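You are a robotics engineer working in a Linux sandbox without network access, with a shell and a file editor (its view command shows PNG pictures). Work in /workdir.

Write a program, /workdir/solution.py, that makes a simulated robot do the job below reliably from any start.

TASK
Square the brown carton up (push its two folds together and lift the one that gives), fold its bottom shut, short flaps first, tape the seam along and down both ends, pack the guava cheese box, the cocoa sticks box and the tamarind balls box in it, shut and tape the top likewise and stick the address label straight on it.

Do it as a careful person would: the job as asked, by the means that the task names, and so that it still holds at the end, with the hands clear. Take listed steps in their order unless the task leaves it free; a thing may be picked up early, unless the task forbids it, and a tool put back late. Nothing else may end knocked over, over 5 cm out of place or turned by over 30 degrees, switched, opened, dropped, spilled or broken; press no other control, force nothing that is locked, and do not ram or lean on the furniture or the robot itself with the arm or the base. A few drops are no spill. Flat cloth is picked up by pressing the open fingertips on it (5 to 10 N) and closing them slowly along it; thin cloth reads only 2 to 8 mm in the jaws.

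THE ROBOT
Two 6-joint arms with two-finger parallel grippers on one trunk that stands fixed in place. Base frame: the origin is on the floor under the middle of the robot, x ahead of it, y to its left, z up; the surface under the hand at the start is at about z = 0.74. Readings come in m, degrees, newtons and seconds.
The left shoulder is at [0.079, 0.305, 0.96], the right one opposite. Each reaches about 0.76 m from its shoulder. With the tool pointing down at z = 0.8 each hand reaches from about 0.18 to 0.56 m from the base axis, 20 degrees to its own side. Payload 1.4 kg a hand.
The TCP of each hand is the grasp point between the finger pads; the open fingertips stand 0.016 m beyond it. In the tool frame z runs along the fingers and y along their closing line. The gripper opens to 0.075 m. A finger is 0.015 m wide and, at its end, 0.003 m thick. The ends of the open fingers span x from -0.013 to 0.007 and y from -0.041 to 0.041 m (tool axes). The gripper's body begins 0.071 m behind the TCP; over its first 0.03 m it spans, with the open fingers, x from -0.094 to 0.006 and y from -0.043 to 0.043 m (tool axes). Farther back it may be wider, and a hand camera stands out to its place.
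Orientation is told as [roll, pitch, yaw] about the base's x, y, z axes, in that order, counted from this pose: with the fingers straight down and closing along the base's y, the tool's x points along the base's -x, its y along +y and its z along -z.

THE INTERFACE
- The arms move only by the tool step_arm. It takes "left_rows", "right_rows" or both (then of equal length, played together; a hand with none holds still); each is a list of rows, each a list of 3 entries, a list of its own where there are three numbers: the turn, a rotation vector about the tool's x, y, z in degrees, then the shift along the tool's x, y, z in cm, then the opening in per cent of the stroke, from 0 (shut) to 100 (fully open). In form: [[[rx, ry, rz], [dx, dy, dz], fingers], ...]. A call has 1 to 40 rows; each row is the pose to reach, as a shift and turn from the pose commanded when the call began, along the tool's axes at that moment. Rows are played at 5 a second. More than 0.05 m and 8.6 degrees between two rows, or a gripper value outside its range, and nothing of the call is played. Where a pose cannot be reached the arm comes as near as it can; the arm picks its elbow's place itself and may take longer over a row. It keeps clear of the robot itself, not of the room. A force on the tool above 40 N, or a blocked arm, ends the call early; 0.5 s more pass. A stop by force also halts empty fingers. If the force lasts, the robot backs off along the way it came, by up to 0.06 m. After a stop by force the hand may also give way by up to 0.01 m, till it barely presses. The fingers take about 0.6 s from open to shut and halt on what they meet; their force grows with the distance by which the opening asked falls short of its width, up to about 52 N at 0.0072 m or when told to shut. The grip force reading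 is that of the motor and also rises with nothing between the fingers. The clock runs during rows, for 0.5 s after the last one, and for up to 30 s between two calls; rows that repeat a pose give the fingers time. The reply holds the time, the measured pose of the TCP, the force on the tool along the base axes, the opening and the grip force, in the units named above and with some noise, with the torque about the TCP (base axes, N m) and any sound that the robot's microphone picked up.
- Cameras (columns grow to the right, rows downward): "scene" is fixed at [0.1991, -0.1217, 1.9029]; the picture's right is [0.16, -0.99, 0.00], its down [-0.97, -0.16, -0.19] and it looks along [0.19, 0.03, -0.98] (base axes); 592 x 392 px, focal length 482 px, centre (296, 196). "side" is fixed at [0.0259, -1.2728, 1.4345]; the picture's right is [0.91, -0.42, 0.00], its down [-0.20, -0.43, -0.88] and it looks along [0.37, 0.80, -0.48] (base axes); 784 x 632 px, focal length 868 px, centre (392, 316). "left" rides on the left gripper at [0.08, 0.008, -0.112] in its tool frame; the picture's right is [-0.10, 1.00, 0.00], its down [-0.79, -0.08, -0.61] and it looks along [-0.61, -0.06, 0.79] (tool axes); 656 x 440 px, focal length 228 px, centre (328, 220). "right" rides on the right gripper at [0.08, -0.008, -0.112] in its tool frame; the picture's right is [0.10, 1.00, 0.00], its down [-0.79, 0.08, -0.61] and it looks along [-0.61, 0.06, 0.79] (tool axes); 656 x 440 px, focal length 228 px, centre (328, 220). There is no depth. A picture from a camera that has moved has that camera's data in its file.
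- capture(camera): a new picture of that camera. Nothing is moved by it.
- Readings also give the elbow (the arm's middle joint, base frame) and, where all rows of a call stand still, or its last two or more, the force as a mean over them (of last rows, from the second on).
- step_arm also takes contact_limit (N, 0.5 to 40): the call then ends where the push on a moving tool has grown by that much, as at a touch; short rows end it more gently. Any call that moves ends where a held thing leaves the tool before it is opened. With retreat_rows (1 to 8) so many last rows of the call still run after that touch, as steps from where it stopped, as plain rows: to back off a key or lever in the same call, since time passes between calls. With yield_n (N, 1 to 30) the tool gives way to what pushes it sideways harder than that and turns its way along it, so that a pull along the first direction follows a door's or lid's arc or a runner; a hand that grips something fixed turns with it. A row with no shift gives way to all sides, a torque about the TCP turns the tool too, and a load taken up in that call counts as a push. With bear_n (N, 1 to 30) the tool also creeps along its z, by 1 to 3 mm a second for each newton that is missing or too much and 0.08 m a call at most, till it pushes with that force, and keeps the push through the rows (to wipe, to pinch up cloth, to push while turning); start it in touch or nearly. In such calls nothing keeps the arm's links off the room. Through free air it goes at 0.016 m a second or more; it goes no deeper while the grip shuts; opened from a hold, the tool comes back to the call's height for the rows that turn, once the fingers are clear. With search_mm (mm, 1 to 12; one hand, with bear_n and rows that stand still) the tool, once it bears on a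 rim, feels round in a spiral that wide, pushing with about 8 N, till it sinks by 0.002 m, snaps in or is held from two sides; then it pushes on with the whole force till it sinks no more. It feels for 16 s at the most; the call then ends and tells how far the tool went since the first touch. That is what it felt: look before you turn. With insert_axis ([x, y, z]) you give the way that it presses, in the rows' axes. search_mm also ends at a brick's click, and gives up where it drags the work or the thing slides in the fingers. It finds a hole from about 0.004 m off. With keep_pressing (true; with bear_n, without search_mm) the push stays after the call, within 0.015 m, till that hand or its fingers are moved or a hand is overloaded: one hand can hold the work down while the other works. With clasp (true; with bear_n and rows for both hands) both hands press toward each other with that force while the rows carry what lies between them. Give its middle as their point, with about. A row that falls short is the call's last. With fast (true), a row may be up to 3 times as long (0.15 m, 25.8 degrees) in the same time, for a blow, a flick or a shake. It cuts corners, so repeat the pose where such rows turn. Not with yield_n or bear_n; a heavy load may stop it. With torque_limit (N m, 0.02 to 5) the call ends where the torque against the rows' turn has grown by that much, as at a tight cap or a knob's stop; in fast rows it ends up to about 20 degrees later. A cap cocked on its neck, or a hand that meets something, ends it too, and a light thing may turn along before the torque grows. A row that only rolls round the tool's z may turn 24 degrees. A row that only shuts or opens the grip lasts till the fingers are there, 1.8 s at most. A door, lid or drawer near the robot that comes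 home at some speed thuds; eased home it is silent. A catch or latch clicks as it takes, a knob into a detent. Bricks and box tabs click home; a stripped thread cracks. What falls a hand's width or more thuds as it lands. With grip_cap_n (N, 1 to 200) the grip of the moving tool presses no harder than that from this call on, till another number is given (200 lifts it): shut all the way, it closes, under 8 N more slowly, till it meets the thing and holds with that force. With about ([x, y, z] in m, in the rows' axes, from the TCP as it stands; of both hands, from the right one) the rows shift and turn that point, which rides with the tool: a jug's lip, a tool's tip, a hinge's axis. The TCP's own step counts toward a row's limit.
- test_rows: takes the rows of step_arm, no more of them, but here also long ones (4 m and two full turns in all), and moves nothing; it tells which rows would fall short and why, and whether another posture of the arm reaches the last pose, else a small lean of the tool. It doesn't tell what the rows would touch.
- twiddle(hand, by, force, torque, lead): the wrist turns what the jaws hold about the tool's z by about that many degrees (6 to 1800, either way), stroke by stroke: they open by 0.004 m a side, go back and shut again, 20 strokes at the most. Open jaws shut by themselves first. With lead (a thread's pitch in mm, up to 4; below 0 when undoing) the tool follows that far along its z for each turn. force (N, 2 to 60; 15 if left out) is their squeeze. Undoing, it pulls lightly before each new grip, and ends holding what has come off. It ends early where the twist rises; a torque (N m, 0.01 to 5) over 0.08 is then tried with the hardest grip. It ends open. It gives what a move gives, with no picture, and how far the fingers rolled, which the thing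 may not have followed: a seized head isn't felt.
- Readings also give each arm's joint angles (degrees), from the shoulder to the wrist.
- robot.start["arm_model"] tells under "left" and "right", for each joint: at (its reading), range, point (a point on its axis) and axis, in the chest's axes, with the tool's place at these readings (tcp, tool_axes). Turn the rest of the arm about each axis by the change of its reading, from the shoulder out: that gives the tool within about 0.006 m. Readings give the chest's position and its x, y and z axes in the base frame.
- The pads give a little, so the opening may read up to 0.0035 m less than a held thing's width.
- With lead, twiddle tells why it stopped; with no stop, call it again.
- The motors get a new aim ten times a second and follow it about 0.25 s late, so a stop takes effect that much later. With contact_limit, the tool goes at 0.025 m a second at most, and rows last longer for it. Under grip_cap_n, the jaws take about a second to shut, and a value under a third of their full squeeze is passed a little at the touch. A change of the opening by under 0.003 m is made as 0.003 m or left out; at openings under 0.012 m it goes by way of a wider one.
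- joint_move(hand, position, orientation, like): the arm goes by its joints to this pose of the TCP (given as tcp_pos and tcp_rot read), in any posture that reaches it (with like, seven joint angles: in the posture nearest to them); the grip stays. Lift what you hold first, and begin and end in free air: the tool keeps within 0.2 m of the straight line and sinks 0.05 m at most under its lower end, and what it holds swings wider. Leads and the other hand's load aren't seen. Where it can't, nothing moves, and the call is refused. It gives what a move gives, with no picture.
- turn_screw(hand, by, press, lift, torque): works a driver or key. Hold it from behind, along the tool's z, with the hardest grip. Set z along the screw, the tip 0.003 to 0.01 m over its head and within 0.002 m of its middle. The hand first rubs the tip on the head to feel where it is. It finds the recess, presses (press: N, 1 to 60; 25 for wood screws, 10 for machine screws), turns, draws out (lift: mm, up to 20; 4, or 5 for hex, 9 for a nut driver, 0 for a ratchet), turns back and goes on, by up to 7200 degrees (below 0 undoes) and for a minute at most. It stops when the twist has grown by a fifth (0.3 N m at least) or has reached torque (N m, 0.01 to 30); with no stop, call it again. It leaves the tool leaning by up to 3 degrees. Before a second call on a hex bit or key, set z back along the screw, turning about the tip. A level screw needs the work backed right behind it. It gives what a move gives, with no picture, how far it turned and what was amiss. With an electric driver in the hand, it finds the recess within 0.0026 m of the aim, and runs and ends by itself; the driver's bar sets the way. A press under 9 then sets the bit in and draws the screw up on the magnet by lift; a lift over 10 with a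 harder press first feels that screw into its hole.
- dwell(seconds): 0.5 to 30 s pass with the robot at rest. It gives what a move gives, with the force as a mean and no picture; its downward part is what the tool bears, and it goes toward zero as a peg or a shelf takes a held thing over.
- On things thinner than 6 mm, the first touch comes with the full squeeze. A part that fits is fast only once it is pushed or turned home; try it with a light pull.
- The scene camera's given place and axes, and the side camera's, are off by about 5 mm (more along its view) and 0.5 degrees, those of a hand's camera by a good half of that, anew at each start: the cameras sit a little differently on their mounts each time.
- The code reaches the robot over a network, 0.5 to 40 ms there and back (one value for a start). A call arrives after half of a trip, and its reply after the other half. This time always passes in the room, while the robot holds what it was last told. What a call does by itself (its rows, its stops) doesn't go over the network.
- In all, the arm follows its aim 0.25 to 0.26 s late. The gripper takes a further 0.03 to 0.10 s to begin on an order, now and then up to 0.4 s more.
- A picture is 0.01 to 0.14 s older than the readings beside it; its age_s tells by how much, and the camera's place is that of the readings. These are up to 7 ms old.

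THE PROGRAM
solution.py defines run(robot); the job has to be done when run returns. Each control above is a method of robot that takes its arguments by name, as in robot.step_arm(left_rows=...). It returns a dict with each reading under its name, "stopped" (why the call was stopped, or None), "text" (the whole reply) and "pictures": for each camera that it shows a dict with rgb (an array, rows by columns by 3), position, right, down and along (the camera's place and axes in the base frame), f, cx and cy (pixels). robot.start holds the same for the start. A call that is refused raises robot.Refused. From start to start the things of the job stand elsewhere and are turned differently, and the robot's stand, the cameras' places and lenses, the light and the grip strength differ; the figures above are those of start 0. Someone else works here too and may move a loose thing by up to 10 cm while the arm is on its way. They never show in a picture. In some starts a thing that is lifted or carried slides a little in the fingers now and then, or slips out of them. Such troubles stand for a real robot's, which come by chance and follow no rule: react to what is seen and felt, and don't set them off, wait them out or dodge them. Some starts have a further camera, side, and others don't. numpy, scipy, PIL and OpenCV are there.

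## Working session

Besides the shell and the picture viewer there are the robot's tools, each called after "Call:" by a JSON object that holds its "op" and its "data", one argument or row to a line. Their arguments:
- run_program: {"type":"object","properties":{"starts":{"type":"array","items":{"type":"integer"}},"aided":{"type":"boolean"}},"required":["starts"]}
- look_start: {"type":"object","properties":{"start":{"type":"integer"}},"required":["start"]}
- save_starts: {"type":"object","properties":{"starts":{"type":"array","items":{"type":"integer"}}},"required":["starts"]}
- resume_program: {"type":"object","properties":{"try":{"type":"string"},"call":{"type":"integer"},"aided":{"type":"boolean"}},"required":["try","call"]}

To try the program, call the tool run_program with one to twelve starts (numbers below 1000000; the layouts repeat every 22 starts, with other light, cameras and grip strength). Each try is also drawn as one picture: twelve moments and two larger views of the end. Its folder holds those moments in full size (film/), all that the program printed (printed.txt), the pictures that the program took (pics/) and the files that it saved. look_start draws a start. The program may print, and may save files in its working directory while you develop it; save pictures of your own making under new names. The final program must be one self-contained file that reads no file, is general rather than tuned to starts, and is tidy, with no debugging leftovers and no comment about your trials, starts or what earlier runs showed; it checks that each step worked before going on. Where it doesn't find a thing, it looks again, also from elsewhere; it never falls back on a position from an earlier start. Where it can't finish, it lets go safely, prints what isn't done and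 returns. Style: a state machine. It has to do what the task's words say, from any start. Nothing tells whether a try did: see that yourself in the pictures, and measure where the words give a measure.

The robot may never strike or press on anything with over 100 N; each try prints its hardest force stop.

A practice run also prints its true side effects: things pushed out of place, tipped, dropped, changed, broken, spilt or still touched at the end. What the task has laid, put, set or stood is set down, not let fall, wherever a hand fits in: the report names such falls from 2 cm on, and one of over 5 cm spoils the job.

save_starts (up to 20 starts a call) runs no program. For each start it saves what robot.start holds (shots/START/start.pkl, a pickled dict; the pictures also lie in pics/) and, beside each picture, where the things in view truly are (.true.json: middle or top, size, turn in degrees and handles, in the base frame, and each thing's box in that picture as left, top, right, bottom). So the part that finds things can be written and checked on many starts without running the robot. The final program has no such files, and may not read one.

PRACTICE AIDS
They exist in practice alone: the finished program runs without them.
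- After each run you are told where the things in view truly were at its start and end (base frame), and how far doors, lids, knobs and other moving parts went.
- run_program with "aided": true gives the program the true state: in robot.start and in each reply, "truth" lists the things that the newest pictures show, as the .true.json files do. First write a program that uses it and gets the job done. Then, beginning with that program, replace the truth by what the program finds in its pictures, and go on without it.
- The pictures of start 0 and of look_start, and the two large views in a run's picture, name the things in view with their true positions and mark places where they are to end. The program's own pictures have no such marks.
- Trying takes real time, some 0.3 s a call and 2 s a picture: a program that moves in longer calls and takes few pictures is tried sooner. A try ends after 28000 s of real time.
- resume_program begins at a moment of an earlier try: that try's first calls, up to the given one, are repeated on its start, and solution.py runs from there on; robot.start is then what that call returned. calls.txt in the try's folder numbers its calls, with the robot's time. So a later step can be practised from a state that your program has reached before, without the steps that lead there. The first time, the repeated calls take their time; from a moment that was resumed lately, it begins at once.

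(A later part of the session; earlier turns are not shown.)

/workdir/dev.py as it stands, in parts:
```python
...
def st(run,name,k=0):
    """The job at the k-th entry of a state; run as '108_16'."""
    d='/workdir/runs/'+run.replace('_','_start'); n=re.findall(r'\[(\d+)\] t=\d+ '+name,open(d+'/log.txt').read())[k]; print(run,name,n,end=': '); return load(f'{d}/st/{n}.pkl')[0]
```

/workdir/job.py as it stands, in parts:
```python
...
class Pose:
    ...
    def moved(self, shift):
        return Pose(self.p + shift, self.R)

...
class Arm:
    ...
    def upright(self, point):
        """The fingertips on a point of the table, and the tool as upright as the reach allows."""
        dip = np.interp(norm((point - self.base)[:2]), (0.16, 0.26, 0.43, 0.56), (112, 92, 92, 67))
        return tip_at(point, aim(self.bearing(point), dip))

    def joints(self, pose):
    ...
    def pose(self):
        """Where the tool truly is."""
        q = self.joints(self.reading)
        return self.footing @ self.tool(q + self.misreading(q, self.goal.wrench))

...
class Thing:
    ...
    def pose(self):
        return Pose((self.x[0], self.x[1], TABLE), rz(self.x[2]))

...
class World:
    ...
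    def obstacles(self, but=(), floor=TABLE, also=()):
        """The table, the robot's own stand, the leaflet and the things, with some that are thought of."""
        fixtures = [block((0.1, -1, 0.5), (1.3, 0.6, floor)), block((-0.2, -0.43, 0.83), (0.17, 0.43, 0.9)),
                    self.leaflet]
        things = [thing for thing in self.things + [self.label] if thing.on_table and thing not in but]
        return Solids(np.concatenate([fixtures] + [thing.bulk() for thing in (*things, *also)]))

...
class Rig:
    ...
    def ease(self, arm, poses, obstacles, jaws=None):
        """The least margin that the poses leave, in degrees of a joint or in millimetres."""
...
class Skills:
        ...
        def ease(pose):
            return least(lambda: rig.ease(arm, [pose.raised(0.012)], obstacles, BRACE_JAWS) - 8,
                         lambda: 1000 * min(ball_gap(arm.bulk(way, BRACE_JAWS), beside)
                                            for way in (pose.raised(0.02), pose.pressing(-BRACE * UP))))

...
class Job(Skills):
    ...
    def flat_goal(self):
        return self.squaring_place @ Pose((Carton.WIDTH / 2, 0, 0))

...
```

Call:
{"op": "run_program", "data": {
  "starts": [44,45,46,47,48,49,50,51,74,53,55,57],
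  "aided": true
}}

```text
start 44: the program ran to its end; ended at 1277 s after 819 calls; force stops 0; side effects: none; picture: runs/139_start44/film.png
truly, at the start (base frame, m): brown carton middle [0.417, -0.239, 0.742], turned -63.0 degrees; guava cheese box middle [0.467, -0.026, 0.756], turned -93.0 degrees; brown carton inside top [0.377, -0.259, 0.813], turned -63.0 degrees; cocoa sticks box middle [0.634, -0.163, 0.758], turned -8.0 degrees; tamarind balls box middle [0.324, -0.055, 0.759], turned 12.0 degrees; address label middle [0.603, 0.012, 0.815], turned -104.0 degrees; brown carton left bottom flap middle [0.327, -0.246, 0.748], turned to 0.0 degrees (shut 90.0, open 0.0); brown carton front bottom flap middle [0.34, -0.279, 0.742], turned to 0.0 degrees (shut 90.0, open 0.0); brown carton left wall middle [0.401, -0.208, 0.748], turned to 2.0 degrees (shut 90.0, open 0.0); brown carton back bottom flap middle [0.404, -0.403, 0.751], turned to 0.0 degrees (shut 90.0, open 0.0); brown carton back wall middle [0.481, -0.363, 0.751], turned to 178.0 degrees (shut 90.0, open 0.0); brown carton left top flap middle [0.474, -0.17, 0.748], turned to 0.0 degrees (shut 90.0, open 0.0); brown carton right bottom flap middle [0.424, -0.432, 0.744], turned to -0.0 degrees (shut 90.0, open 0.0); brown carton front top flap middle [0.493, -0.199, 0.742], turned to 0.0 degrees (shut 90.0, open 0.0); brown carton right wall middle [0.497, -0.394, 0.744], turned to 2.0 degrees (shut 90.0, open 0.0); brown carton back top flap middle [0.558, -0.323, 0.751], turned to 0.0 degrees (shut 90.0, open 0.0)
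truly, at the end (base frame, m): brown carton middle [0.326, -0.146, 0.792], turned 90.0 degrees; guava cheese box middle [0.388, -0.089, 0.763], turned -177.0 degrees; brown carton inside top [0.398, -0.146, 0.748], turned 90.0 degrees; cocoa sticks box middle [0.393, -0.144, 0.761], turned 0.0 degrees; tamarind balls box middle [0.377, -0.202, 0.766], turned -1.0 degrees; address label middle [0.363, -0.145, 0.845], turned -178.0 degrees; red tape gun middle [0.488, -0.577, 0.769], turned 31.0 degrees
truly, parts that move: brown carton left bottom flap turns from 90 (shut) to 0 (open) degrees: 0 at the start, 0 to 94.9 on the way, 89.7 at the end; brown carton front bottom flap turns from 90 (shut) to 0 (open) degrees: 0 at the start, 0 to 90.4 on the way, 90 at the end; brown carton left wall turns from 90 (shut) to 0 (open) degrees: 2 at the start, 2 to 135 on the way, 89.3 at the end; brown carton back bottom flap turns from 90 (shut) to 0 (open) degrees: 0 at the start, -1.3 to 90.3 on the way, 90 at the end; brown carton back wall turns from 90 (shut) to 0 (open) degrees: 178 at the start, 45 to 178 on the way, 90.7 at the end; brown carton left top flap turns from 90 (shut) to 0 (open) degrees: 0 at the start, 0 to 96.7 on the way, 90 at the end; brown carton right bottom flap turns from 90 (shut) to 0 (open) degrees: -0 at the start, -0 to 98 on the way, 89.7 at the end; brown carton front top flap turns from 90 (shut) to 0 (open) degrees: 0 at the start, -3.7 to 90.4 on the way, 90.3 at the end

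start 45: the program ran to its end; ended at 172 s after 107 calls; force stops 0; side effects: none; picture: runs/139_start45/film.png
truly, at the start (base frame, m): brown carton middle [0.296, -0.156, 0.742], turned -109.0 degrees; guava cheese box middle [0.278, 0.185, 0.756], turned 98.0 degrees; brown carton inside top [0.254, -0.142, 0.813], turned -109.0 degrees; cocoa sticks box middle [0.362, 0.065, 0.758], turned 5.0 degrees; tamarind balls box middle [0.2, 0.041, 0.759], turned -131.0 degrees; address label middle [0.421, 0.176, 0.815], turned -94.0 degrees; brown carton left top flap middle [0.386, -0.149, 0.748], turned to 0.0 degrees (shut 90.0, open 0.0); brown carton front top flap middle [0.378, -0.183, 0.742], turned to 0.0 degrees (shut 90.0, open 0.0); brown carton left wall middle [0.307, -0.123, 0.748], turned to 2.0 degrees (shut 90.0, open 0.0); brown carton back top flap middle [0.334, -0.316, 0.751], turned to 0.0 degrees (shut 90.0, open 0.0); brown carton back wall middle [0.252, -0.289, 0.751], turned to 178.0 degrees (shut 90.0, open 0.0); brown carton left bottom flap middle [0.229, -0.096, 0.748], turned to 0.0 degrees (shut 90.0, open 0.0); brown carton front bottom flap middle [0.214, -0.128, 0.742], turned to 0.0 degrees (shut 90.0, open 0.0); brown carton right top flap middle [0.319, -0.348, 0.744], turned to -0.0 degrees (shut 90.0, open 0.0); brown carton right wall middle [0.241, -0.322, 0.744], turned to 2.0 degrees (shut 90.0, open 0.0); brown carton back bottom flap middle [0.17, -0.261, 0.751], turned to 0.0 degrees (shut 90.0, open 0.0)
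truly, at the end (base frame, m): guava cheese box middle [0.278, 0.185, 0.756], turned 98.0 degrees; brown carton inside top [0.254, -0.142, 0.813], turned -109.0 degrees; cocoa sticks box middle [0.341, 0.299, 0.758], turned 0.0 degrees; tamarind balls box middle [0.2, 0.041, 0.759], turned -131.0 degrees; address label middle [0.421, 0.176, 0.815], turned -94.0 degrees; red tape gun middle [0.416, -0.552, 0.769], turned 28.0 degrees
truly, parts that move: brown carton left top flap turns from 90 (shut) to 0 (open) degrees: 0 at the start, 0 to 0 on the way, 0 at the end; brown carton front top flap turns from 90 (shut) to 0 (open) degrees: 0 at the start, 0 to 0 on the way, 0 at the end; brown carton left wall turns from 90 (shut) to 0 (open) degrees: 2 at the start, 2 to 2 on the way, 2 at the end; brown carton back top flap turns from 90 (shut) to 0 (open) degrees: 0 at the start, 0 to 0 on the way, 0 at the end; brown carton back wall turns from 90 (shut) to 0 (open) degrees: 178 at the start, 178 to 178 on the way, 178 at the end; brown carton left bottom flap turns from 90 (shut) to 0 (open) degrees: 0 at the start, 0 to 0 on the way, 0 at the end; brown carton front bottom flap turns from 90 (shut) to 0 (open) degrees: 0 at the start, 0 to 0 on the way, 0 at the end; brown carton right top flap turns from 90 (shut) to 0 (open) degrees: -0 at the start, -0 to -0 on the way, -0 at the end

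start 46: the program ran to its end; ended at 1325 s after 844 calls; force stops 0; side effects: none; picture: runs/139_start46/film.png
truly, at the start (base frame, m): brown carton middle [0.399, -0.11, 0.742], turned -3.0 degrees; guava cheese box middle [0.344, 0.06, 0.756], turned 5.0 degrees; brown carton inside top [0.397, -0.154, 0.813], turned -3.0 degrees; cocoa sticks box middle [0.426, 0.144, 0.758], turned -18.0 degrees; tamarind balls box middle [0.479, 0.315, 0.759], turned 31.0 degrees; address label middle [0.589, 0.226, 0.815], turned -120.0 degrees; brown carton left bottom flap middle [0.359, -0.19, 0.748], turned to 0.0 degrees (shut 90.0, open 0.0); brown carton left wall middle [0.364, -0.107, 0.748], turned to 2.0 degrees (shut 90.0, open 0.0); brown carton front bottom flap middle [0.394, -0.196, 0.742], turned to 0.0 degrees (shut 90.0, open 0.0); brown carton left top flap middle [0.369, -0.025, 0.748], turned to 0.0 degrees (shut 90.0, open 0.0); brown carton front top flap middle [0.405, -0.023, 0.742], turned to 0.0 degrees (shut 90.0, open 0.0); brown carton back bottom flap middle [0.534, -0.204, 0.751], turned to 0.0 degrees (shut 90.0, open 0.0); brown carton back wall middle [0.539, -0.118, 0.751], turned to 178.0 degrees (shut 90.0, open 0.0); brown carton right bottom flap middle [0.569, -0.202, 0.744], turned to -0.0 degrees (shut 90.0, open 0.0); brown carton back top flap middle [0.544, -0.032, 0.751], turned to 0.0 degrees (shut 90.0, open 0.0); label feeder middle [0.622, 0.207, 0.777], turned -120.0 degrees
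truly, at the end (base frame, m): brown carton middle [0.351, -0.101, 0.792], turned 91.0 degrees; guava cheese box middle [0.413, -0.155, 0.763], turned 179.0 degrees; brown carton inside top [0.422, -0.1, 0.748], turned 91.0 degrees; cocoa sticks box middle [0.424, -0.041, 0.765], turned 4.0 degrees; tamarind balls box middle [0.396, -0.098, 0.762], turned 0.0 degrees; address label middle [0.387, -0.098, 0.845], turned -177.0 degrees; red tape gun middle [0.551, -0.467, 0.769], turned 7.0 degrees
truly, parts that move: brown carton left bottom flap turns from 90 (shut) to 0 (open) degrees: 0 at the start, 0 to 92 on the way, 89.7 at the end; brown carton left wall turns from 90 (shut) to 0 (open) degrees: 2 at the start, 2 to 135 on the way, 89.6 at the end; brown carton front bottom flap turns from 90 (shut) to 0 (open) degrees: 0 at the start, -2 to 90.4 on the way, 90 at the end; brown carton left top flap turns from 90 (shut) to 0 (open) degrees: 0 at the start, 0 to 94.6 on the way, 90 at the end; brown carton front top flap turns from 90 (shut) to 0 (open) degrees: 0 at the start, -8.9 to 90.4 on the way, 90.3 at the end; brown carton back bottom flap turns from 90 (shut) to 0 (open) degrees: 0 at the start, -13 to 90.3 on the way, 90 at the end; brown carton back wall turns from 90 (shut) to 0 (open) degrees: 178 at the start, 45 to 178 on the way, 90.4 at the end; brown carton right bottom flap turns from 90 (shut) to 0 (open) degrees: -0 at the start, -0 to 96 on the way, 89.7 at the end

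start 47: the program ran to its end; ended at 1256 s after 790 calls; force stops 0; side effects: none; picture: runs/139_start47/film.png
truly, at the start (base frame, m): brown carton middle [0.505, -0.149, 0.742], turned -78.0 degrees; guava cheese box middle [0.475, 0.258, 0.756], turned -82.0 degrees; brown carton inside top [0.461, -0.158, 0.813], turned -78.0 degrees; cocoa sticks box middle [0.666, 0.059, 0.758], turned -1.0 degrees; tamarind balls box middle [0.498, 0.073, 0.759], turned -19.0 degrees; address label middle [0.684, 0.173, 0.815], turned -79.0 degrees; brown carton front bottom flap middle [0.421, -0.167, 0.742], turned to 0.0 degrees (shut 90.0, open 0.0); brown carton left bottom flap middle [0.417, -0.132, 0.748], turned to 0.0 degrees (shut 90.0, open 0.0); brown carton back bottom flap middle [0.451, -0.304, 0.751], turned to 0.0 degrees (shut 90.0, open 0.0); brown carton left wall middle [0.498, -0.114, 0.748], turned to 2.0 degrees (shut 90.0, open 0.0); brown carton right bottom flap middle [0.462, -0.337, 0.744], turned to -0.0 degrees (shut 90.0, open 0.0); brown carton back wall middle [0.535, -0.285, 0.751], turned to 178.0 degrees (shut 90.0, open 0.0); brown carton right wall middle [0.543, -0.32, 0.744], turned to 2.0 degrees (shut 90.0, open 0.0); brown carton left top flap middle [0.578, -0.097, 0.748], turned to 0.0 degrees (shut 90.0, open 0.0); brown carton front top flap middle [0.589, -0.13, 0.742], turned to 0.0 degrees (shut 90.0, open 0.0); brown carton back top flap middle [0.619, -0.267, 0.751], turned to 0.0 degrees (shut 90.0, open 0.0)
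truly, at the end (base frame, m): brown carton middle [0.355, -0.108, 0.792], turned 90.0 degrees; guava cheese box middle [0.411, -0.106, 0.759], turned 3.0 degrees; brown carton inside top [0.427, -0.108, 0.748], turned 90.0 degrees; cocoa sticks box middle [0.429, -0.05, 0.765], turned 2.0 degrees; tamarind balls box middle [0.406, -0.165, 0.766], turned 0.0 degrees; address label middle [0.393, -0.108, 0.845], turned -178.0 degrees; red tape gun middle [0.51, -0.491, 0.769], turned 5.0 degrees
truly, parts that move: brown carton front bottom flap turns from 90 (shut) to 0 (open) degrees: 0 at the start, 0 to 90.4 on the way, 90 at the end; brown carton left bottom flap turns from 90 (shut) to 0 (open) degrees: 0 at the start, 0 to 95.7 on the way, 89.7 at the end; brown carton back bottom flap turns from 90 (shut) to 0 (open) degrees: 0 at the start, -3.2 to 90.3 on the way, 90 at the end; brown carton left wall turns from 90 (shut) to 0 (open) degrees: 2 at the start, 2 to 135 on the way, 89.9 at the end; brown carton right bottom flap turns from 90 (shut) to 0 (open) degrees: -0 at the start, -0 to 99.7 on the way, 89.7 at the end; brown carton back wall turns from 90 (shut) to 0 (open) degrees: 178 at the start, 45 to 178 on the way, 90.1 at the end; brown carton right wall turns from 90 (shut) to 0 (open) degrees: 2 at the start, 2 to 135 on the way, 89.9 at the end; brown carton left top flap turns from 90 (shut) to 0 (open) degrees: 0 at the start, 0 to 97.2 on the way, 90 at the end

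start 48: the program ran to its end; ended at 1433 s after 940 calls; force stops 0; side effects: none; picture: runs/139_start48/film.png
truly, at the start (base frame, m): guava cheese box middle [0.325, 0.209, 0.756], turned 9.0 degrees; brown carton inside top [0.521, -0.103, 0.813], turned -154.0 degrees; cocoa sticks box middle [0.484, 0.239, 0.758], turned 3.0 degrees; tamarind balls box middle [0.29, 0.111, 0.759], turned 108.0 degrees; address label middle [0.493, 0.14, 0.815], turned -90.0 degrees; brown carton right bottom flap middle [0.347, -0.147, 0.744], turned to -0.0 degrees (shut 90.0, open 0.0); brown carton back bottom flap middle [0.377, -0.128, 0.751], turned to 0.0 degrees (shut 90.0, open 0.0); brown carton right wall middle [0.384, -0.221, 0.744], turned to 2.0 degrees (shut 90.0, open 0.0); brown carton back wall middle [0.415, -0.205, 0.751], turned to 178.0 degrees (shut 90.0, open 0.0); brown carton front bottom flap middle [0.503, -0.066, 0.742], turned to 0.0 degrees (shut 90.0, open 0.0); brown carton right top flap middle [0.42, -0.294, 0.744], turned to -0.0 degrees (shut 90.0, open 0.0); brown carton back top flap middle [0.454, -0.282, 0.751], turned to 0.0 degrees (shut 90.0, open 0.0); brown carton left bottom flap middle [0.536, -0.054, 0.748], turned to 0.0 degrees (shut 90.0, open 0.0); brown carton left wall middle [0.572, -0.128, 0.748], turned to 2.0 degrees (shut 90.0, open 0.0); brown carton front top flap middle [0.579, -0.22, 0.742], turned to 0.0 degrees (shut 90.0, open 0.0); brown carton left top flap middle [0.609, -0.201, 0.748], turned to 0.0 degrees (shut 90.0, open 0.0)
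truly, at the end (base frame, m): brown carton middle [0.349, -0.097, 0.792], turned 92.0 degrees; address label middle [0.384, -0.093, 0.845], turned -178.0 degrees; label feeder middle [0.531, 0.14, 0.777], turned -90.0 degrees; brown carton right wall middle [0.418, 0.012, 0.792], turned to 89.6 degrees (shut 90.0, open 0.0); brown carton right top flap middle [0.419, -0.024, 0.839], turned to 90.0 degrees (shut 90.0, open 0.0); brown carton back top flap middle [0.457, -0.093, 0.843], turned to 90.2 degrees (shut 90.0, open 0.0); brown carton front top flap middle [0.385, -0.096, 0.843], turned to 90.3 degrees (shut 90.0, open 0.0); brown carton back wall middle [0.493, -0.092, 0.792], turned to 90.4 degrees (shut 90.0, open 0.0); brown carton back bottom flap middle [0.457, -0.093, 0.742], turned to 90.0 degrees (shut 90.0, open 0.0); brown carton front bottom flap middle [0.385, -0.096, 0.742], turned to 90.0 degrees (shut 90.0, open 0.0); brown carton left top flap middle [0.423, -0.166, 0.839], turned to 90.0 degrees (shut 90.0, open 0.0); brown carton left wall middle [0.424, -0.201, 0.792], turned to 89.6 degrees (shut 90.0, open 0.0); red tape gun middle [0.451, -0.547, 0.769], turned 9.0 degrees
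truly, parts that move: brown carton right bottom flap turns from 90 (shut) to 0 (open) degrees: -0 at the start, -0 to 100.8 on the way, 89.7 at the end; brown carton back bottom flap turns from 90 (shut) to 0 (open) degrees: 0 at the start, -1.9 to 90.4 on the way, 90 at the end; brown carton right wall turns from 90 (shut) to 0 (open) degrees: 2 at the start, 2 to 135 on the way, 89.6 at the end; brown carton back wall turns from 90 (shut) to 0 (open) degrees: 178 at the start, 45 to 178 on the way, 90.4 at the end; brown carton front bottom flap turns from 90 (shut) to 0 (open) degrees: 0 at the start, 0 to 90.4 on the way, 90 at the end; brown carton right top flap turns from 90 (shut) to 0 (open) degrees: -0 at the start, -0 to 92.2 on the way, 90 at the end; brown carton back top flap turns from 90 (shut) to 0 (open) degrees: 0 at the start, -1.9 to 90.3 on the way, 90.2 at the end; brown carton left bottom flap turns from 90 (shut) to 0 (open) degrees: 0 at the start, 0 to 95.6 on the way, 89.7 at the end

start 49: the program ran to its end; ended at 1232 s after 763 calls; force stops 0; side effects: none; picture: runs/139_start49/film.png
truly, at the start (base frame, m): brown carton middle [0.435, -0.235, 0.742], turned -100.0 degrees; guava cheese box middle [0.403, 0.15, 0.756], turned -50.0 degrees; brown carton inside top [0.391, -0.227, 0.813], turned -100.0 degrees; cocoa sticks box middle [0.559, 0.014, 0.758], turned 168.0 degrees; tamarind balls box middle [0.393, 0.037, 0.759], turned 136.0 degrees; address label middle [0.562, 0.139, 0.815], turned -94.0 degrees; brown carton back bottom flap middle [0.325, -0.357, 0.751], turned to 0.0 degrees (shut 90.0, open 0.0); brown carton back wall middle [0.41, -0.372, 0.751], turned to 178.0 degrees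 (shut 90.0, open 0.0); brown carton right bottom flap middle [0.322, -0.392, 0.744], turned to -0.0 degrees (shut 90.0, open 0.0); brown carton front bottom flap middle [0.35, -0.219, 0.742], turned to 0.0 degrees (shut 90.0, open 0.0); brown carton right wall middle [0.404, -0.407, 0.744], turned to 2.0 degrees (shut 90.0, open 0.0); brown carton left bottom flap middle [0.361, -0.185, 0.748], turned to 0.0 degrees (shut 90.0, open 0.0); brown carton left wall middle [0.442, -0.2, 0.748], turned to 2.0 degrees (shut 90.0, open 0.0); brown carton back top flap middle [0.495, -0.388, 0.751], turned to 0.0 degrees (shut 90.0, open 0.0); brown carton right top flap middle [0.485, -0.422, 0.744], turned to -0.0 degrees (shut 90.0, open 0.0); brown carton front top flap middle [0.52, -0.25, 0.742], turned to 0.0 degrees (shut 90.0, open 0.0)
truly, at the end (base frame, m): brown carton middle [0.359, -0.108, 0.792], turned 90.0 degrees; guava cheese box middle [0.418, -0.049, 0.763], turned 4.0 degrees; brown carton inside top [0.431, -0.108, 0.748], turned 90.0 degrees; cocoa sticks box middle [0.427, -0.103, 0.761], turned 180.0 degrees; tamarind balls box middle [0.411, -0.165, 0.766], turned -2.0 degrees; address label middle [0.394, -0.099, 0.845], turned -178.0 degrees; red tape gun middle [0.546, -0.569, 0.769], turned -4.0 degrees
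truly, parts that move: brown carton back bottom flap turns from 90 (shut) to 0 (open) degrees: 0 at the start, -1.4 to 90.3 on the way, 90 at the end; brown carton back wall turns from 90 (shut) to 0 (open) degrees: 178 at the start, 45 to 178 on the way, 90.2 at the end; brown carton right bottom flap turns from 90 (shut) to 0 (open) degrees: -0 at the start, -0 to 99.7 on the way, 89.7 at the end; brown carton front bottom flap turns from 90 (shut) to 0 (open) degrees: 0 at the start, 0 to 90.4 on the way, 90 at the end; brown carton right wall turns from 90 (shut) to 0 (open) degrees: 2 at the start, 2 to 135 on the way, 89.7 at the end; brown carton left bottom flap turns from 90 (shut) to 0 (open) degrees: 0 at the start, 0 to 96.6 on the way, 89.7 at the end; brown carton left wall turns from 90 (shut) to 0 (open) degrees: 2 at the start, 2 to 135 on the way, 89.7 at the end; brown carton back top flap turns from 90 (shut) to 0 (open) degrees: 0 at the start, -2.2 to 90.3 on the way, 90.2 at the end

start 50: the program ran to its end; ended at 1182 s after 733 calls; force stops 0; side effects: none; picture: runs/139_start50/film.png
truly, at the start (base frame, m): brown carton middle [0.443, -0.206, 0.742], turned -103.0 degrees; guava cheese box middle [0.438, 0.205, 0.756], turned 118.0 degrees; brown carton inside top [0.399, -0.196, 0.813], turned -103.0 degrees; cocoa sticks box middle [0.478, 0.018, 0.758], turned -13.0 degrees; tamarind balls box middle [0.35, 0.073, 0.759], turned -85.0 degrees; address label middle [0.54, 0.129, 0.815], turned -82.0 degrees; brown carton front bottom flap middle [0.359, -0.186, 0.742], turned to 0.0 degrees (shut 90.0, open 0.0); brown carton left bottom flap middle [0.37, -0.153, 0.748], turned to 0.0 degrees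 (shut 90.0, open 0.0); brown carton back bottom flap middle [0.327, -0.322, 0.751], turned to 0.0 degrees (shut 90.0, open 0.0); brown carton left wall middle [0.451, -0.172, 0.748], turned to 2.0 degrees (shut 90.0, open 0.0); brown carton back wall middle [0.411, -0.342, 0.751], turned to 178.0 degrees (shut 90.0, open 0.0); brown carton right bottom flap middle [0.322, -0.357, 0.744], turned to -0.0 degrees (shut 90.0, open 0.0); brown carton right wall middle [0.403, -0.376, 0.744], turned to 2.0 degrees (shut 90.0, open 0.0); brown carton left top flap middle [0.531, -0.19, 0.748], turned to 0.0 degrees (shut 90.0, open 0.0); brown carton front top flap middle [0.527, -0.225, 0.742], turned to 0.0 degrees (shut 90.0, open 0.0); brown carton back top flap middle [0.495, -0.362, 0.751], turned to 0.0 degrees (shut 90.0, open 0.0)
truly, at the end (base frame, m): brown carton middle [0.345, -0.11, 0.792], turned 91.0 degrees; guava cheese box middle [0.404, -0.052, 0.763], turned -175.0 degrees; brown carton inside top [0.417, -0.108, 0.748], turned 91.0 degrees; cocoa sticks box middle [0.417, -0.107, 0.761], turned 4.0 degrees; tamarind balls box middle [0.395, -0.164, 0.766], turned -1.0 degrees; address label middle [0.381, -0.109, 0.845], turned -178.0 degrees; red tape gun middle [0.503, -0.589, 0.769], turned -11.0 degrees
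truly, parts that move: brown carton front bottom flap turns from 90 (shut) to 0 (open) degrees: 0 at the start, 0 to 90.4 on the way, 90 at the end; brown carton left bottom flap turns from 90 (shut) to 0 (open) degrees: 0 at the start, 0 to 94.7 on the way, 89.7 at the end; brown carton back bottom flap turns from 90 (shut) to 0 (open) degrees: 0 at the start, -1.9 to 90.3 on the way, 90 at the end; brown carton left wall turns from 90 (shut) to 0 (open) degrees: 2 at the start, 2 to 135 on the way, 89.7 at the end; brown carton back wall turns from 90 (shut) to 0 (open) degrees: 178 at the start, 45 to 178 on the way, 90.3 at the end; brown carton right bottom flap turns from 90 (shut) to 0 (open) degrees: -0 at the start, -0 to 98.6 on the way, 89.7 at the end; brown carton right wall turns from 90 (shut) to 0 (open) degrees: 2 at the start, 2 to 135 on the way, 89.7 at the end; brown carton left top flap turns from 90 (shut) to 0 (open) degrees: 0 at the start, 0 to 95.1 on the way, 90 at the end

start 51: the program ran to its end; ended at 1247 s after 771 calls; force stops 0; side effects: none; picture: runs/139_start51/film.png
truly, at the start (base frame, m): brown carton middle [0.358, -0.254, 0.742], turned -71.0 degrees; guava cheese box middle [0.328, 0.146, 0.756], turned 42.0 degrees; brown carton inside top [0.315, -0.269, 0.813], turned -71.0 degrees; cocoa sticks box middle [0.367, -0.074, 0.758], turned -3.0 degrees; tamarind balls box middle [0.31, 0.012, 0.759], turned 91.0 degrees; address label middle [0.493, 0.088, 0.815], turned -68.0 degrees; brown carton back bottom flap middle [0.321, -0.414, 0.751], turned to 0.0 degrees (shut 90.0, open 0.0); brown carton front bottom flap middle [0.276, -0.282, 0.742], turned to 0.0 degrees (shut 90.0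, open 0.0); brown carton left bottom flap middle [0.268, -0.247, 0.748], turned to 0.0 degrees (shut 90.0, open 0.0); brown carton back wall middle [0.403, -0.387, 0.751], turned to 178.0 degrees (shut 90.0, open 0.0); brown carton left wall middle [0.346, -0.221, 0.748], turned to 2.0 degrees (shut 90.0, open 0.0); brown carton right bottom flap middle [0.336, -0.446, 0.744], turned to -0.0 degrees (shut 90.0, open 0.0); brown carton right wall middle [0.414, -0.42, 0.744], turned to 2.0 degrees (shut 90.0, open 0.0); brown carton back top flap middle [0.485, -0.359, 0.751], turned to 0.0 degrees (shut 90.0, open 0.0); brown carton front top flap middle [0.439, -0.226, 0.742], turned to 0.0 degrees (shut 90.0, open 0.0); brown carton left top flap middle [0.424, -0.194, 0.748], turned to 0.0 degrees (shut 90.0, open 0.0)
truly, at the end (base frame, m): brown carton middle [0.348, -0.201, 0.792], turned 91.0 degrees; guava cheese box middle [0.414, -0.255, 0.763], turned 0.0 degrees; brown carton inside top [0.42, -0.2, 0.748], turned 91.0 degrees; cocoa sticks box middle [0.419, -0.2, 0.761], turned 0.0 degrees; tamarind balls box middle [0.403, -0.145, 0.766], turned -176.0 degrees; address label middle [0.384, -0.196, 0.845], turned -177.0 degrees; red tape gun middle [0.464, -0.611, 0.769], turned 30.0 degrees; brown carton left top flap middle [0.421, -0.27, 0.839], turned to 89.9 degrees (shut 90.0, open 0.0); brown carton left wall middle [0.422, -0.305, 0.792], turned to 88.9 degrees (shut 90.0, open 0.0)
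truly, parts that move: brown carton back bottom flap turns from 90 (shut) to 0 (open) degrees: 0 at the start, -1.4 to 90.3 on the way, 90 at the end; brown carton front bottom flap turns from 90 (shut) to 0 (open) degrees: 0 at the start, 0 to 90.4 on the way, 90 at the end; brown carton left bottom flap turns from 90 (shut) to 0 (open) degrees: 0 at the start, 0 to 95.3 on the way, 89.7 at the end; brown carton back wall turns from 90 (shut) to 0 (open) degrees: 178 at the start, 45 to 178 on the way, 91.1 at the end; brown carton left wall turns from 90 (shut) to 0 (open) degrees: 2 at the start, 2 to 135 on the way, 88.9 at the end; brown carton right bottom flap turns from 90 (shut) to 0 (open) degrees: -0 at the start, -0 to 99.8 on the way, 89.7 at the end; brown carton right wall turns from 90 (shut) to 0 (open) degrees: 2 at the start, 2 to 135 on the way, 88.9 at the end; brown carton back top flap turns from 90 (shut) to 0 (open) degrees: 0 at the start, -1.9 to 90.3 on the way, 90.2 at the end

start 74: the program ran to its end; ended at 1425 s after 899 calls; force stops 0; side effects: none; picture: runs/139_start74/film.png
truly, at the start (base frame, m): brown carton middle [0.468, -0.128, 0.742], turned 7.0 degrees; guava cheese box middle [0.415, 0.228, 0.756], turned -167.0 degrees; brown carton inside top [0.473, -0.173, 0.813], turned 7.0 degrees; cocoa sticks box middle [0.42, 0.352, 0.758], turned 148.0 degrees; tamarind balls box middle [0.46, 0.125, 0.759], turned 89.0 degrees; address label middle [0.533, 0.213, 0.815], turned -94.0 degrees; brown carton left wall middle [0.433, -0.133, 0.748], turned to 2.0 degrees (shut 90.0, open 0.0); brown carton left bottom flap middle [0.443, -0.214, 0.748], turned to 0.0 degrees (shut 90.0, open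 0.0); brown carton left top flap middle [0.423, -0.051, 0.748], turned to 0.0 degrees (shut 90.0, open 0.0); brown carton front bottom flap middle [0.478, -0.214, 0.742], turned to 0.0 degrees (shut 90.0, open 0.0); brown carton front top flap middle [0.457, -0.043, 0.742], turned to 0.0 degrees (shut 90.0, open 0.0); brown carton back wall middle [0.607, -0.111, 0.751], turned to 178.0 degrees (shut 90.0, open 0.0); brown carton back bottom flap middle [0.617, -0.197, 0.751], turned to 0.0 degrees (shut 90.0, open 0.0); brown carton back top flap middle [0.596, -0.026, 0.751], turned to 0.0 degrees (shut 90.0, open 0.0); label feeder middle [0.571, 0.21, 0.777], turned -94.0 degrees; red tape gun middle [0.53, -0.425, 0.769], turned 9.0 degrees
truly, at the end (base frame, m): brown carton middle [0.356, -0.1, 0.792], turned 92.0 degrees; guava cheese box middle [0.414, -0.043, 0.763], turned -176.0 degrees; brown carton inside top [0.427, -0.098, 0.748], turned 92.0 degrees; cocoa sticks box middle [0.426, -0.095, 0.761], turned -178.0 degrees; tamarind balls box middle [0.413, -0.155, 0.766], turned -179.0 degrees; address label middle [0.393, -0.097, 0.845], turned -177.0 degrees; red tape gun middle [0.528, -0.427, 0.769], turned 8.0 degrees
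truly, parts that move: brown carton left wall turns from 90 (shut) to 0 (open) degrees: 2 at the start, 2 to 135 on the way, 89.3 at the end; brown carton left bottom flap turns from 90 (shut) to 0 (open) degrees: 0 at the start, 0 to 95.3 on the way, 89.7 at the end; brown carton left top flap turns from 90 (shut) to 0 (open) degrees: 0 at the start, 0 to 95.7 on the way, 89.9 at the end; brown carton front bottom flap turns from 90 (shut) to 0 (open) degrees: 0 at the start, 0 to 90.3 on the way, 90 at the end; brown carton front top flap turns from 90 (shut) to 0 (open) degrees: 0 at the start, -3.5 to 90.3 on the way, 90.3 at the end; brown carton back wall turns from 90 (shut) to 0 (open) degrees: 178 at the start, 45 to 178 on the way, 90.7 at the end; brown carton back bottom flap turns from 90 (shut) to 0 (open) degrees: 0 at the start, -4 to 90.3 on the way, 90 at the end; brown carton back top flap turns from 90 (shut) to 0 (open) degrees: 0 at the start, -3.3 to 90.3 on the way, 90.2 at the end

start 53: the program ran to its end; ended at 1225 s after 788 calls; force stops 0; side effects: none; picture: runs/139_start53/film.png
truly, at the start (base frame, m): brown carton middle [0.376, -0.155, 0.742], turned -66.0 degrees; guava cheese box middle [0.503, 0.315, 0.756], turned -63.0 degrees; brown carton inside top [0.335, -0.173, 0.813], turned -66.0 degrees; cocoa sticks box middle [0.562, 0.018, 0.758], turned 149.0 degrees; tamarind balls box middle [0.306, 0.098, 0.759], turned -104.0 degrees; address label middle [0.537, 0.18, 0.815], turned -87.0 degrees; brown carton left bottom flap middle [0.286, -0.157, 0.748], turned to 0.0 degrees (shut 90.0, open 0.0); brown carton front bottom flap middle [0.297, -0.19, 0.742], turned to 0.0 degrees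 (shut 90.0, open 0.0); brown carton left wall middle [0.362, -0.123, 0.748], turned to 2.0 degrees (shut 90.0, open 0.0); brown carton left top flap middle [0.437, -0.089, 0.748], turned to 0.0 degrees (shut 90.0, open 0.0); brown carton back bottom flap middle [0.354, -0.318, 0.751], turned to 0.0 degrees (shut 90.0, open 0.0); brown carton front top flap middle [0.455, -0.12, 0.742], turned to 0.0 degrees (shut 90.0, open 0.0); brown carton back wall middle [0.433, -0.283, 0.751], turned to 178.0 degrees (shut 90.0, open 0.0); label feeder middle [0.574, 0.182, 0.777], turned -87.0 degrees; brown carton right bottom flap middle [0.372, -0.349, 0.744], turned to -0.0 degrees (shut 90.0, open 0.0); brown carton right wall middle [0.447, -0.315, 0.744], turned to 2.0 degrees (shut 90.0, open 0.0)
truly, at the end (base frame, m): brown carton middle [0.348, -0.106, 0.792], turned 92.0 degrees; cocoa sticks box middle [0.415, -0.046, 0.765], turned -176.0 degrees; address label middle [0.385, -0.099, 0.845], turned -176.0 degrees; red tape gun middle [0.516, -0.446, 0.769], turned 12.0 degrees
truly, parts that move: brown carton left bottom flap turns from 90 (shut) to 0 (open) degrees: 0 at the start, 0 to 93.7 on the way, 89.7 at the end; brown carton front bottom flap turns from 90 (shut) to 0 (open) degrees: 0 at the start, 0 to 90.3 on the way, 90 at the end; brown carton left wall turns from 90 (shut) to 0 (open) degrees: 2 at the start, 2 to 135 on the way, 89.8 at the end; brown carton left top flap turns from 90 (shut) to 0 (open) degrees: 0 at the start, 0 to 97.6 on the way, 90 at the end; brown carton back bottom flap turns from 90 (shut) to 0 (open) degrees: 0 at the start, -2.1 to 90.3 on the way, 90 at the end; brown carton front top flap turns from 90 (shut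) to 0 (open) degrees: 0 at the start, -6.8 to 90.3 on the way, 90.3 at the end; brown carton back wall turns from 90 (shut) to 0 (open) degrees: 178 at the start, 45 to 178 on the way, 90.2 at the end; brown carton right bottom flap turns from 90 (shut) to 0 (open) degrees: -0 at the start, -0 to 100.9 on the way, 89.7 at the end

start 55: the program ran to its end; ended at 981 s after 699 calls; force stops 0; side effects: none; picture: runs/139_start55/film.png
truly, at the start (base frame, m): brown carton middle [0.402, -0.202, 0.742], turned -76.0 degrees; guava cheese box middle [0.288, 0.057, 0.756], turned 58.0 degrees; brown carton inside top [0.359, -0.213, 0.813], turned -76.0 degrees; cocoa sticks box middle [0.369, -0.049, 0.758], turned 0.0 degrees; tamarind balls box middle [0.476, 0.006, 0.759], turned -87.0 degrees; address label middle [0.559, 0.033, 0.815], turned -96.0 degrees; brown carton front bottom flap middle [0.319, -0.223, 0.742], turned to 0.0 degrees (shut 90.0, open 0.0); brown carton left bottom flap middle [0.314, -0.188, 0.748], turned to 0.0 degrees (shut 90.0, open 0.0); brown carton back bottom flap middle [0.352, -0.359, 0.751], turned to 0.0 degrees (shut 90.0, open 0.0); brown carton left wall middle [0.394, -0.168, 0.748], turned to 2.0 degrees (shut 90.0, open 0.0); brown carton back wall middle [0.436, -0.338, 0.751], turned to 178.0 degrees (shut 90.0, open 0.0); brown carton right bottom flap middle [0.364, -0.392, 0.744], turned to -0.0 degrees (shut 90.0, open 0.0); brown carton left top flap middle [0.474, -0.148, 0.748], turned to 0.0 degrees (shut 90.0, open 0.0); brown carton front top flap middle [0.486, -0.182, 0.742], turned to 0.0 degrees (shut 90.0, open 0.0); brown carton back top flap middle [0.52, -0.317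, 0.751], turned to 0.0 degrees (shut 90.0, open 0.0); red tape gun middle [0.406, -0.531, 0.769], turned 8.0 degrees
truly, at the end (base frame, m): brown carton middle [0.312, -0.141, 0.861], turned -83.0 degrees; guava cheese box middle [0.342, 0.104, 0.756], turned 1.0 degrees; brown carton inside top [0.383, -0.132, 0.906], turned -83.0 degrees; cocoa sticks box middle [0.324, 0.203, 0.758], turned 1.0 degrees; tamarind balls box middle [0.469, 0.124, 0.759], turned 61.0 degrees; address label middle [0.559, 0.033, 0.815], turned -96.0 degrees; red tape gun middle [0.41, -0.627, 0.769], turned 18.0 degrees; brown carton right bottom flap middle [0.392, -0.203, 0.908], turned to 90.0 degrees (shut 90.0, open 0.0); brown carton right wall middle [0.397, -0.238, 0.861], turned to 89.6 degrees (shut 90.0, open 0.0)
truly, parts that move: brown carton front bottom flap turns from 90 (shut) to 0 (open) degrees: 0 at the start, 0 to 90.4 on the way, 90.3 at the end; brown carton left bottom flap turns from 90 (shut) to 0 (open) degrees: 0 at the start, 0 to 94 on the way, 90 at the end; brown carton back bottom flap turns from 90 (shut) to 0 (open) degrees: 0 at the start, -2.5 to 90.3 on the way, 90.3 at the end; brown carton left wall turns from 90 (shut) to 0 (open) degrees: 2 at the start, 2 to 135 on the way, 89.6 at the end; brown carton back wall turns from 90 (shut) to 0 (open) degrees: 178 at the start, 45 to 178 on the way, 90.4 at the end; brown carton right bottom flap turns from 90 (shut) to 0 (open) degrees: -0 at the start, -0 to 98.3 on the way, 90 at the end; brown carton left top flap turns from 90 (shut) to 0 (open) degrees: 0 at the start, 0 to 0.4 on the way, 0.3 at the end; brown carton front top flap turns from 90 (shut) to 0 (open) degrees: 0 at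 the start, 0 to 5.8 on the way, 0.8 at the end

start 57: the program ran to its end; ended at 1214 s after 773 calls; force stops 0; side effects: none; picture: runs/139_start57/film.png
truly, at the start (base frame, m): brown carton middle [0.295, -0.157, 0.742], turned -86.0 degrees; guava cheese box middle [0.229, 0.1, 0.756], turned -96.0 degrees; brown carton inside top [0.25, -0.16, 0.813], turned -86.0 degrees; cocoa sticks box middle [0.52, 0.011, 0.758], turned 7.0 degrees; tamarind balls box middle [0.325, 0.048, 0.759], turned -153.0 degrees; address label middle [0.329, 0.195, 0.815], turned -65.0 degrees; label feeder middle [0.363, 0.211, 0.777], turned -65.0 degrees; brown carton back wall middle [0.305, -0.296, 0.751], turned to 178.0 degrees (shut 90.0, open 0.0); brown carton front top flap middle [0.381, -0.151, 0.742], turned to 0.0 degrees (shut 90.0, open 0.0); brown carton back top flap middle [0.391, -0.29, 0.751], turned to 0.0 degrees (shut 90.0, open 0.0); brown carton left wall middle [0.292, -0.121, 0.748], turned to 2.0 degrees (shut 90.0, open 0.0); brown carton left top flap middle [0.375, -0.116, 0.748], turned to 0.0 degrees (shut 90.0, open 0.0); brown carton right wall middle [0.307, -0.331, 0.744], turned to 2.0 degrees (shut 90.0, open 0.0); brown carton right top flap middle [0.389, -0.325, 0.744], turned to -0.0 degrees (shut 90.0, open 0.0); brown carton front bottom flap middle [0.209, -0.163, 0.742], turned to 0.0 degrees (shut 90.0, open 0.0); brown carton back bottom flap middle [0.218, -0.302, 0.751], turned to 0.0 degrees (shut 90.0, open 0.0)
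truly, at the end (base frame, m): brown carton middle [0.348, -0.11, 0.792], turned 91.0 degrees; guava cheese box middle [0.408, -0.165, 0.763], turned 179.0 degrees; brown carton inside top [0.42, -0.109, 0.748], turned 91.0 degrees; cocoa sticks box middle [0.417, -0.108, 0.761], turned 1.0 degrees; tamarind balls box middle [0.403, -0.053, 0.766], turned 5.0 degrees; address label middle [0.384, -0.103, 0.845], turned -178.0 degrees; red tape gun middle [0.387, -0.542, 0.769], turned 14.0 degrees
truly, parts that move: brown carton back wall turns from 90 (shut) to 0 (open) degrees: 178 at the start, 45 to 178 on the way, 91.1 at the end; brown carton front top flap turns from 90 (shut) to 0 (open) degrees: 0 at the start, -9.7 to 90.4 on the way, 90.3 at the end; brown carton back top flap turns from 90 (shut) to 0 (open) degrees: 0 at the start, -1.9 to 90.3 on the way, 90.2 at the end; brown carton left wall turns from 90 (shut) to 0 (open) degrees: 2 at the start, 2 to 135 on the way, 88.9 at the end; brown carton left top flap turns from 90 (shut) to 0 (open) degrees: 0 at the start, 0 to 91.9 on the way, 90 at the end; brown carton right wall turns from 90 (shut) to 0 (open) degrees: 2 at the start, 2 to 135 on the way, 88.9 at the end; brown carton right top flap turns from 90 (shut) to 0 (open) degrees: -0 at the start, -0 to 91.3 on the way, 90 at the end; brown carton front bottom flap turns from 90 (shut) to 0 (open) degrees: 0 at the start, 0 to 90.3 on the way, 90 at the end
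```

```bash
cd /workdir; B=2 H=3 ./T | cut -c1-230
```

```text
== 44: Done. [819] t=1277 end, real 2333 cpu 264 
== 45: Not done: slide the flat carton into rea [107] t=171 end, real 645 cpu 194 
[86] t=159 make room
[87] t=159 slide the flat carton into reach
 TROUBLE: there is no way to drag the carton [slide_carton:1874, drag_carton:1890, choose:1230]
 TROUBLE: there is no way to drag the carton [slide_carton:1874, drag_carton:1890, choose:1230]
 TROUBLE: there is no way to drag the carton [slide_carton:1874, drag_carton:1890, choose:1230]
 TROUBLE: there is no way to drag the carton [slide_carton:1874, drag_carton:1890, choose:1230]
== 46: Done. [844] t=1325 end, real 2155 cpu 155 
== 47: Done. [790] t=1256 end, real 2066 cpu 166 
== 48:  [940] peek trouble [.421 -.095 .792] 92 [940] t=1432 end, real 2367 cpu 167 
 again: the brown carton has moved
 [906] left hand out of reach, approached as far as the arm can: row 10 (row 10: joint 6 at its end (1 is at the shoulder); short by .008 m and 1.0 de
 [309] heard: snap
 [326] roll [0 -1 -47] 6 of 6 seat -1 .3
 TROUBLE: the tape did not take [tape:2264, roll:55, roll:1684]
 TROUBLE: left hand out of reach, approached as far as the arm can: row 10 (row 10: joint 6 at its end (1 is at the shoulder); short by .008 m and 1.0 degrees) 
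 TROUBLE: the label is not on its feeder [lay_label:2411, take_label:2392]
 TROUBLE: the label is not on its feeder [lay_label:2411, take_label:2392]
 TROUBLE: the label is not on its feeder [lay_label:2411, take_label:2392]
== 49: Done. [763] t=1232 end, real 1993 cpu 165 
== 50: Done. [733] t=1182 end, real 1971 cpu 159 
== 51: Done. [771] t=1247 end, real 2138 cpu 189 
== 53: Done. [788] t=1225 end, real 2055 cpu 158 
 [500] stopped in row 7 (left hand): the held thing left the tool
 [491] guava .89 [.512 .314] -63.6 | [.503 .315 -63]
 TROUBLE: the left hand has lost what it held [pack:2328, set_aside:2308, carry_box:1452, put_down:1422, travel:1118, ]
== 55: Not done: tape the bottom; put the tape  [699] t=981 end, real 1870 cpu 169 
 [343] roll [-0 3 -1] 6 of 6 seat -1 .3
 [369] roll [-0 3 -3] 6 of 6 seat -0 .5
 TROUBLE: there is no way to hold the carton down [tape:2270, brace:1385]
 TROUBLE: there is no way to hold the carton down [tape:2270, brace:1385]
 TROUBLE: there is no way to hold the carton down [tape:2270, brace:1385]
 TROUBLE: there is no way to hold the carton down [tape:2270, brace:1385]
== 57: Done. [773] t=1214 end, real 1984 cpu 158 
== 74: Done. [899] t=1425 end, real 2345 cpu 234 
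 [47] label LOST .35 [.586 .205] -3.1 | 
[0] t=0 survey the table
 TROUBLE: the label feeder is not to be seen [survey:1766]
```

```bash
cd /workdir && S=48 N=999 W=200 ./G 139 | grep -A14 -m1 "fold the bottom" | grep -v While; S=48 N=999 W=260 ./G 139 | grep -A9 -m1 "lay the label" | grep -v While;  S=55 N=999 W=150 ./G 139 | grep -A12 -m1 "stand it on its top" | grep -v While; cat > _t.py <<'EOF'
from dev import *
j=st('139_45','slide the flat'); a=j.right; c=j.carton; print(c.x[:3],j.flat_goal.p,j.flat_goal.yaw,j.turning_spot)
O=j.world.obstacles(but=[c])
for spot in (j.turning_spot,j.flat_goal.p):
  for sh in ((0,0),(0.03,0),(0.06,0),(0.09,0)):
    m=a.upright((c.pose.p+spot)/2+(*sh,0.009)); W=[m.moved(h*(spot-c.pose.p)) for h in(-.5,.5)]
    print(sh,[round(j.rig.ease(a,[p],O)) for p in W],[a.joints(p).round() for p in W])
EOF
python3 _t.py; ./M 139_48:p
```

```text
[182] t=324 fold the bottom shut
 [190] brown .83 [.43 -.112] -88.9 | [.426 -.115 .861] -89.0 w90.3 b 0 1 -0 0 top 0 _ -0 _
 [201] brown .88 [.431 -.109] -88.8 | [.427 -.114 .862] -89.0 w90.2 b 94 1 94 0 top 0 1 _ 0
 [234] brown .82 [.43 -.117] -85.5 | [.427 -.116 .861] -86.0 w89.6 b 87 49 86 43 top 0 2 -0 _
 shape .86 [.43 -.116] -86 91 88 47 88 43 -0 3 -2 1
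 shape .88 [.43 -.116] -86 91 88 50 88 43 0 3 -2 3
[234] t=406 tape the bottom
 [238] tape .63 [.46 -.542] 10.7 | [.454 -.546 10]
 [251] tape .57 [.46 -.542] 31.0 | [.454 -.545 30]
 again: the tape gun has been slid aside
[251] t=427 tape the bottom
 [254] tape .82 [.457 -.544] 30.3 | [.454 -.545 30]
 [268] brown .89 [.43 -.114] -85.5 | [.427 -.116 .861] -86.0 w89.6 b 87 49 86 43 top 0 2 _ _
 [285] roll [0 -1 0] 3 of 3 seat -2 -.3
 [308] heard: snap, rip
[876] t=1344 lay the label on
 [881] label .80 [.538 .145] -.2 | 
 [885] label .71 [.539 .144] .2 | 
 [897] brown .86 [.425 -.091] -88.9 | [.421 -.094 .792] 92.0 w89.6 b _ 90 90 90 top 90 90 90 90
 [906] left hand out of reach, approached as far as the arm can: row 10 (row 10: joint 6 at its end (1 is at the shoulder); short by .008 m and 1.0 degrees)
 TROUBLE: left hand out of reach, approached as far as the arm can: row 10 (row 10: joint 6 at its end (1 is at the shoulder); short by .008 m and 1.0 degrees) ['lay_label:2423', 'move:1077', 'stepwise:71', 'move_together:1072', 'play:1054']
 [910] peek trouble [.421 -.094 .792] 92.0 w89.6 b 90 90 _ 90 top 90 90 90 90 l err [0 0 0] F [2 -3 -3] r err [1 3 0] F [3 1 13]
[917] t=1413 lay the label on
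 [920] label .93 [.539 .144] .2 | 
[215] t=337 stand it on its top
 [221] brown .96 [.389 -.228] -106.0 | [.386 -.227 .814] -105.0 w91.7 b 0 0 -0 0 top 0 _ -0 0
 [235] brown .71 [.387 -.131] -89.0 | [.385 -.131 .861] -88.0 w90.3 b 0 0 -0 -1 top 0 1 -0 _
 shape .83 [.386 -.132] -89 92 -1 1 1 -1 -1 3 1 -2
[235] t=370 fold the bottom shut
 [243] brown .83 [.387 -.132] -89.1 | [.385 -.131 .861] -88.0 w90.3 b 0 0 -0 -1 top 0 1 -0 _
 [254] brown .80 [.387 -.136] -86.8 | [.385 -.131 .862] -88.0 w90.3 b 93 0 92 -1 top 0 1 _ 0
 [287] brown .84 [.387 -.136] -82.9 | [.385 -.133 .861] -83.0 w89.0 b 88 51 87 42 top 0 2 -0 _
 shape .91 [.387 -.134] -83 90 88 51 88 42 -0 3 -1 -2
 shape .91 [.387 -.134] -83 90 88 51 88 42 0 3 -0 -1
[287] t=452 tape the bottom
 [291] tape .79 [.407 -.63] 18.3 | [.409 -.631 19]
 [305] brown .86 [.387 -.134] -83.1 | [.385 -.133 .861] -83.0 w89.0 b 88 51 87 42 top 0 2 _ _
139_45 slide the flat 87: [   0.264   -0.221 -108.718] [ 0.352 -0.216  0.74 ] -109.0 [ 0.352 -0.216  0.74 ]
(0, 0) [-6, 27] [array([ 21.,  22., 134.,  25.,   0.,   2.]), array([ 16.,  35., 112.,  35.,  -0.,  -2.])]
(0.03, 0) [24, 27] [array([ 18.,  26., 127.,  28.,   0.,   2.]), array([ 15.,  40., 103.,  39.,  -0.,  -1.])]
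(0.06, 0) [27, 26] [array([ 16.,  31., 120.,  32.,   0.,   2.]), array([14., 45., 93., 44., -0., -1.])]
(0.09, 0) [27, 21] [array([ 15.,  35., 111.,  35.,   0.,   1.]), array([12., 51., 82., 49., -0., -1.])]
(0, 0) [-6, 27] [array([ 21.,  22., 134.,  25.,   0.,   2.]), array([ 16.,  35., 112.,  35.,  -0.,  -2.])]
(0.03, 0) [24, 27] [array([ 18.,  26., 127.,  28.,   0.,   2.]), array([ 15.,  40., 103.,  39.,  -0.,  -1.])]
(0.06, 0) [27, 26] [array([ 16.,  31., 120.,  32.,   0.,   2.]), array([14., 45., 93., 44., -0., -1.])]
(0.09, 0) [27, 21] [array([ 15.,  35., 111.,  35.,   0.,   1.]), array([12., 51., 82., 49., -0., -1.])]
```

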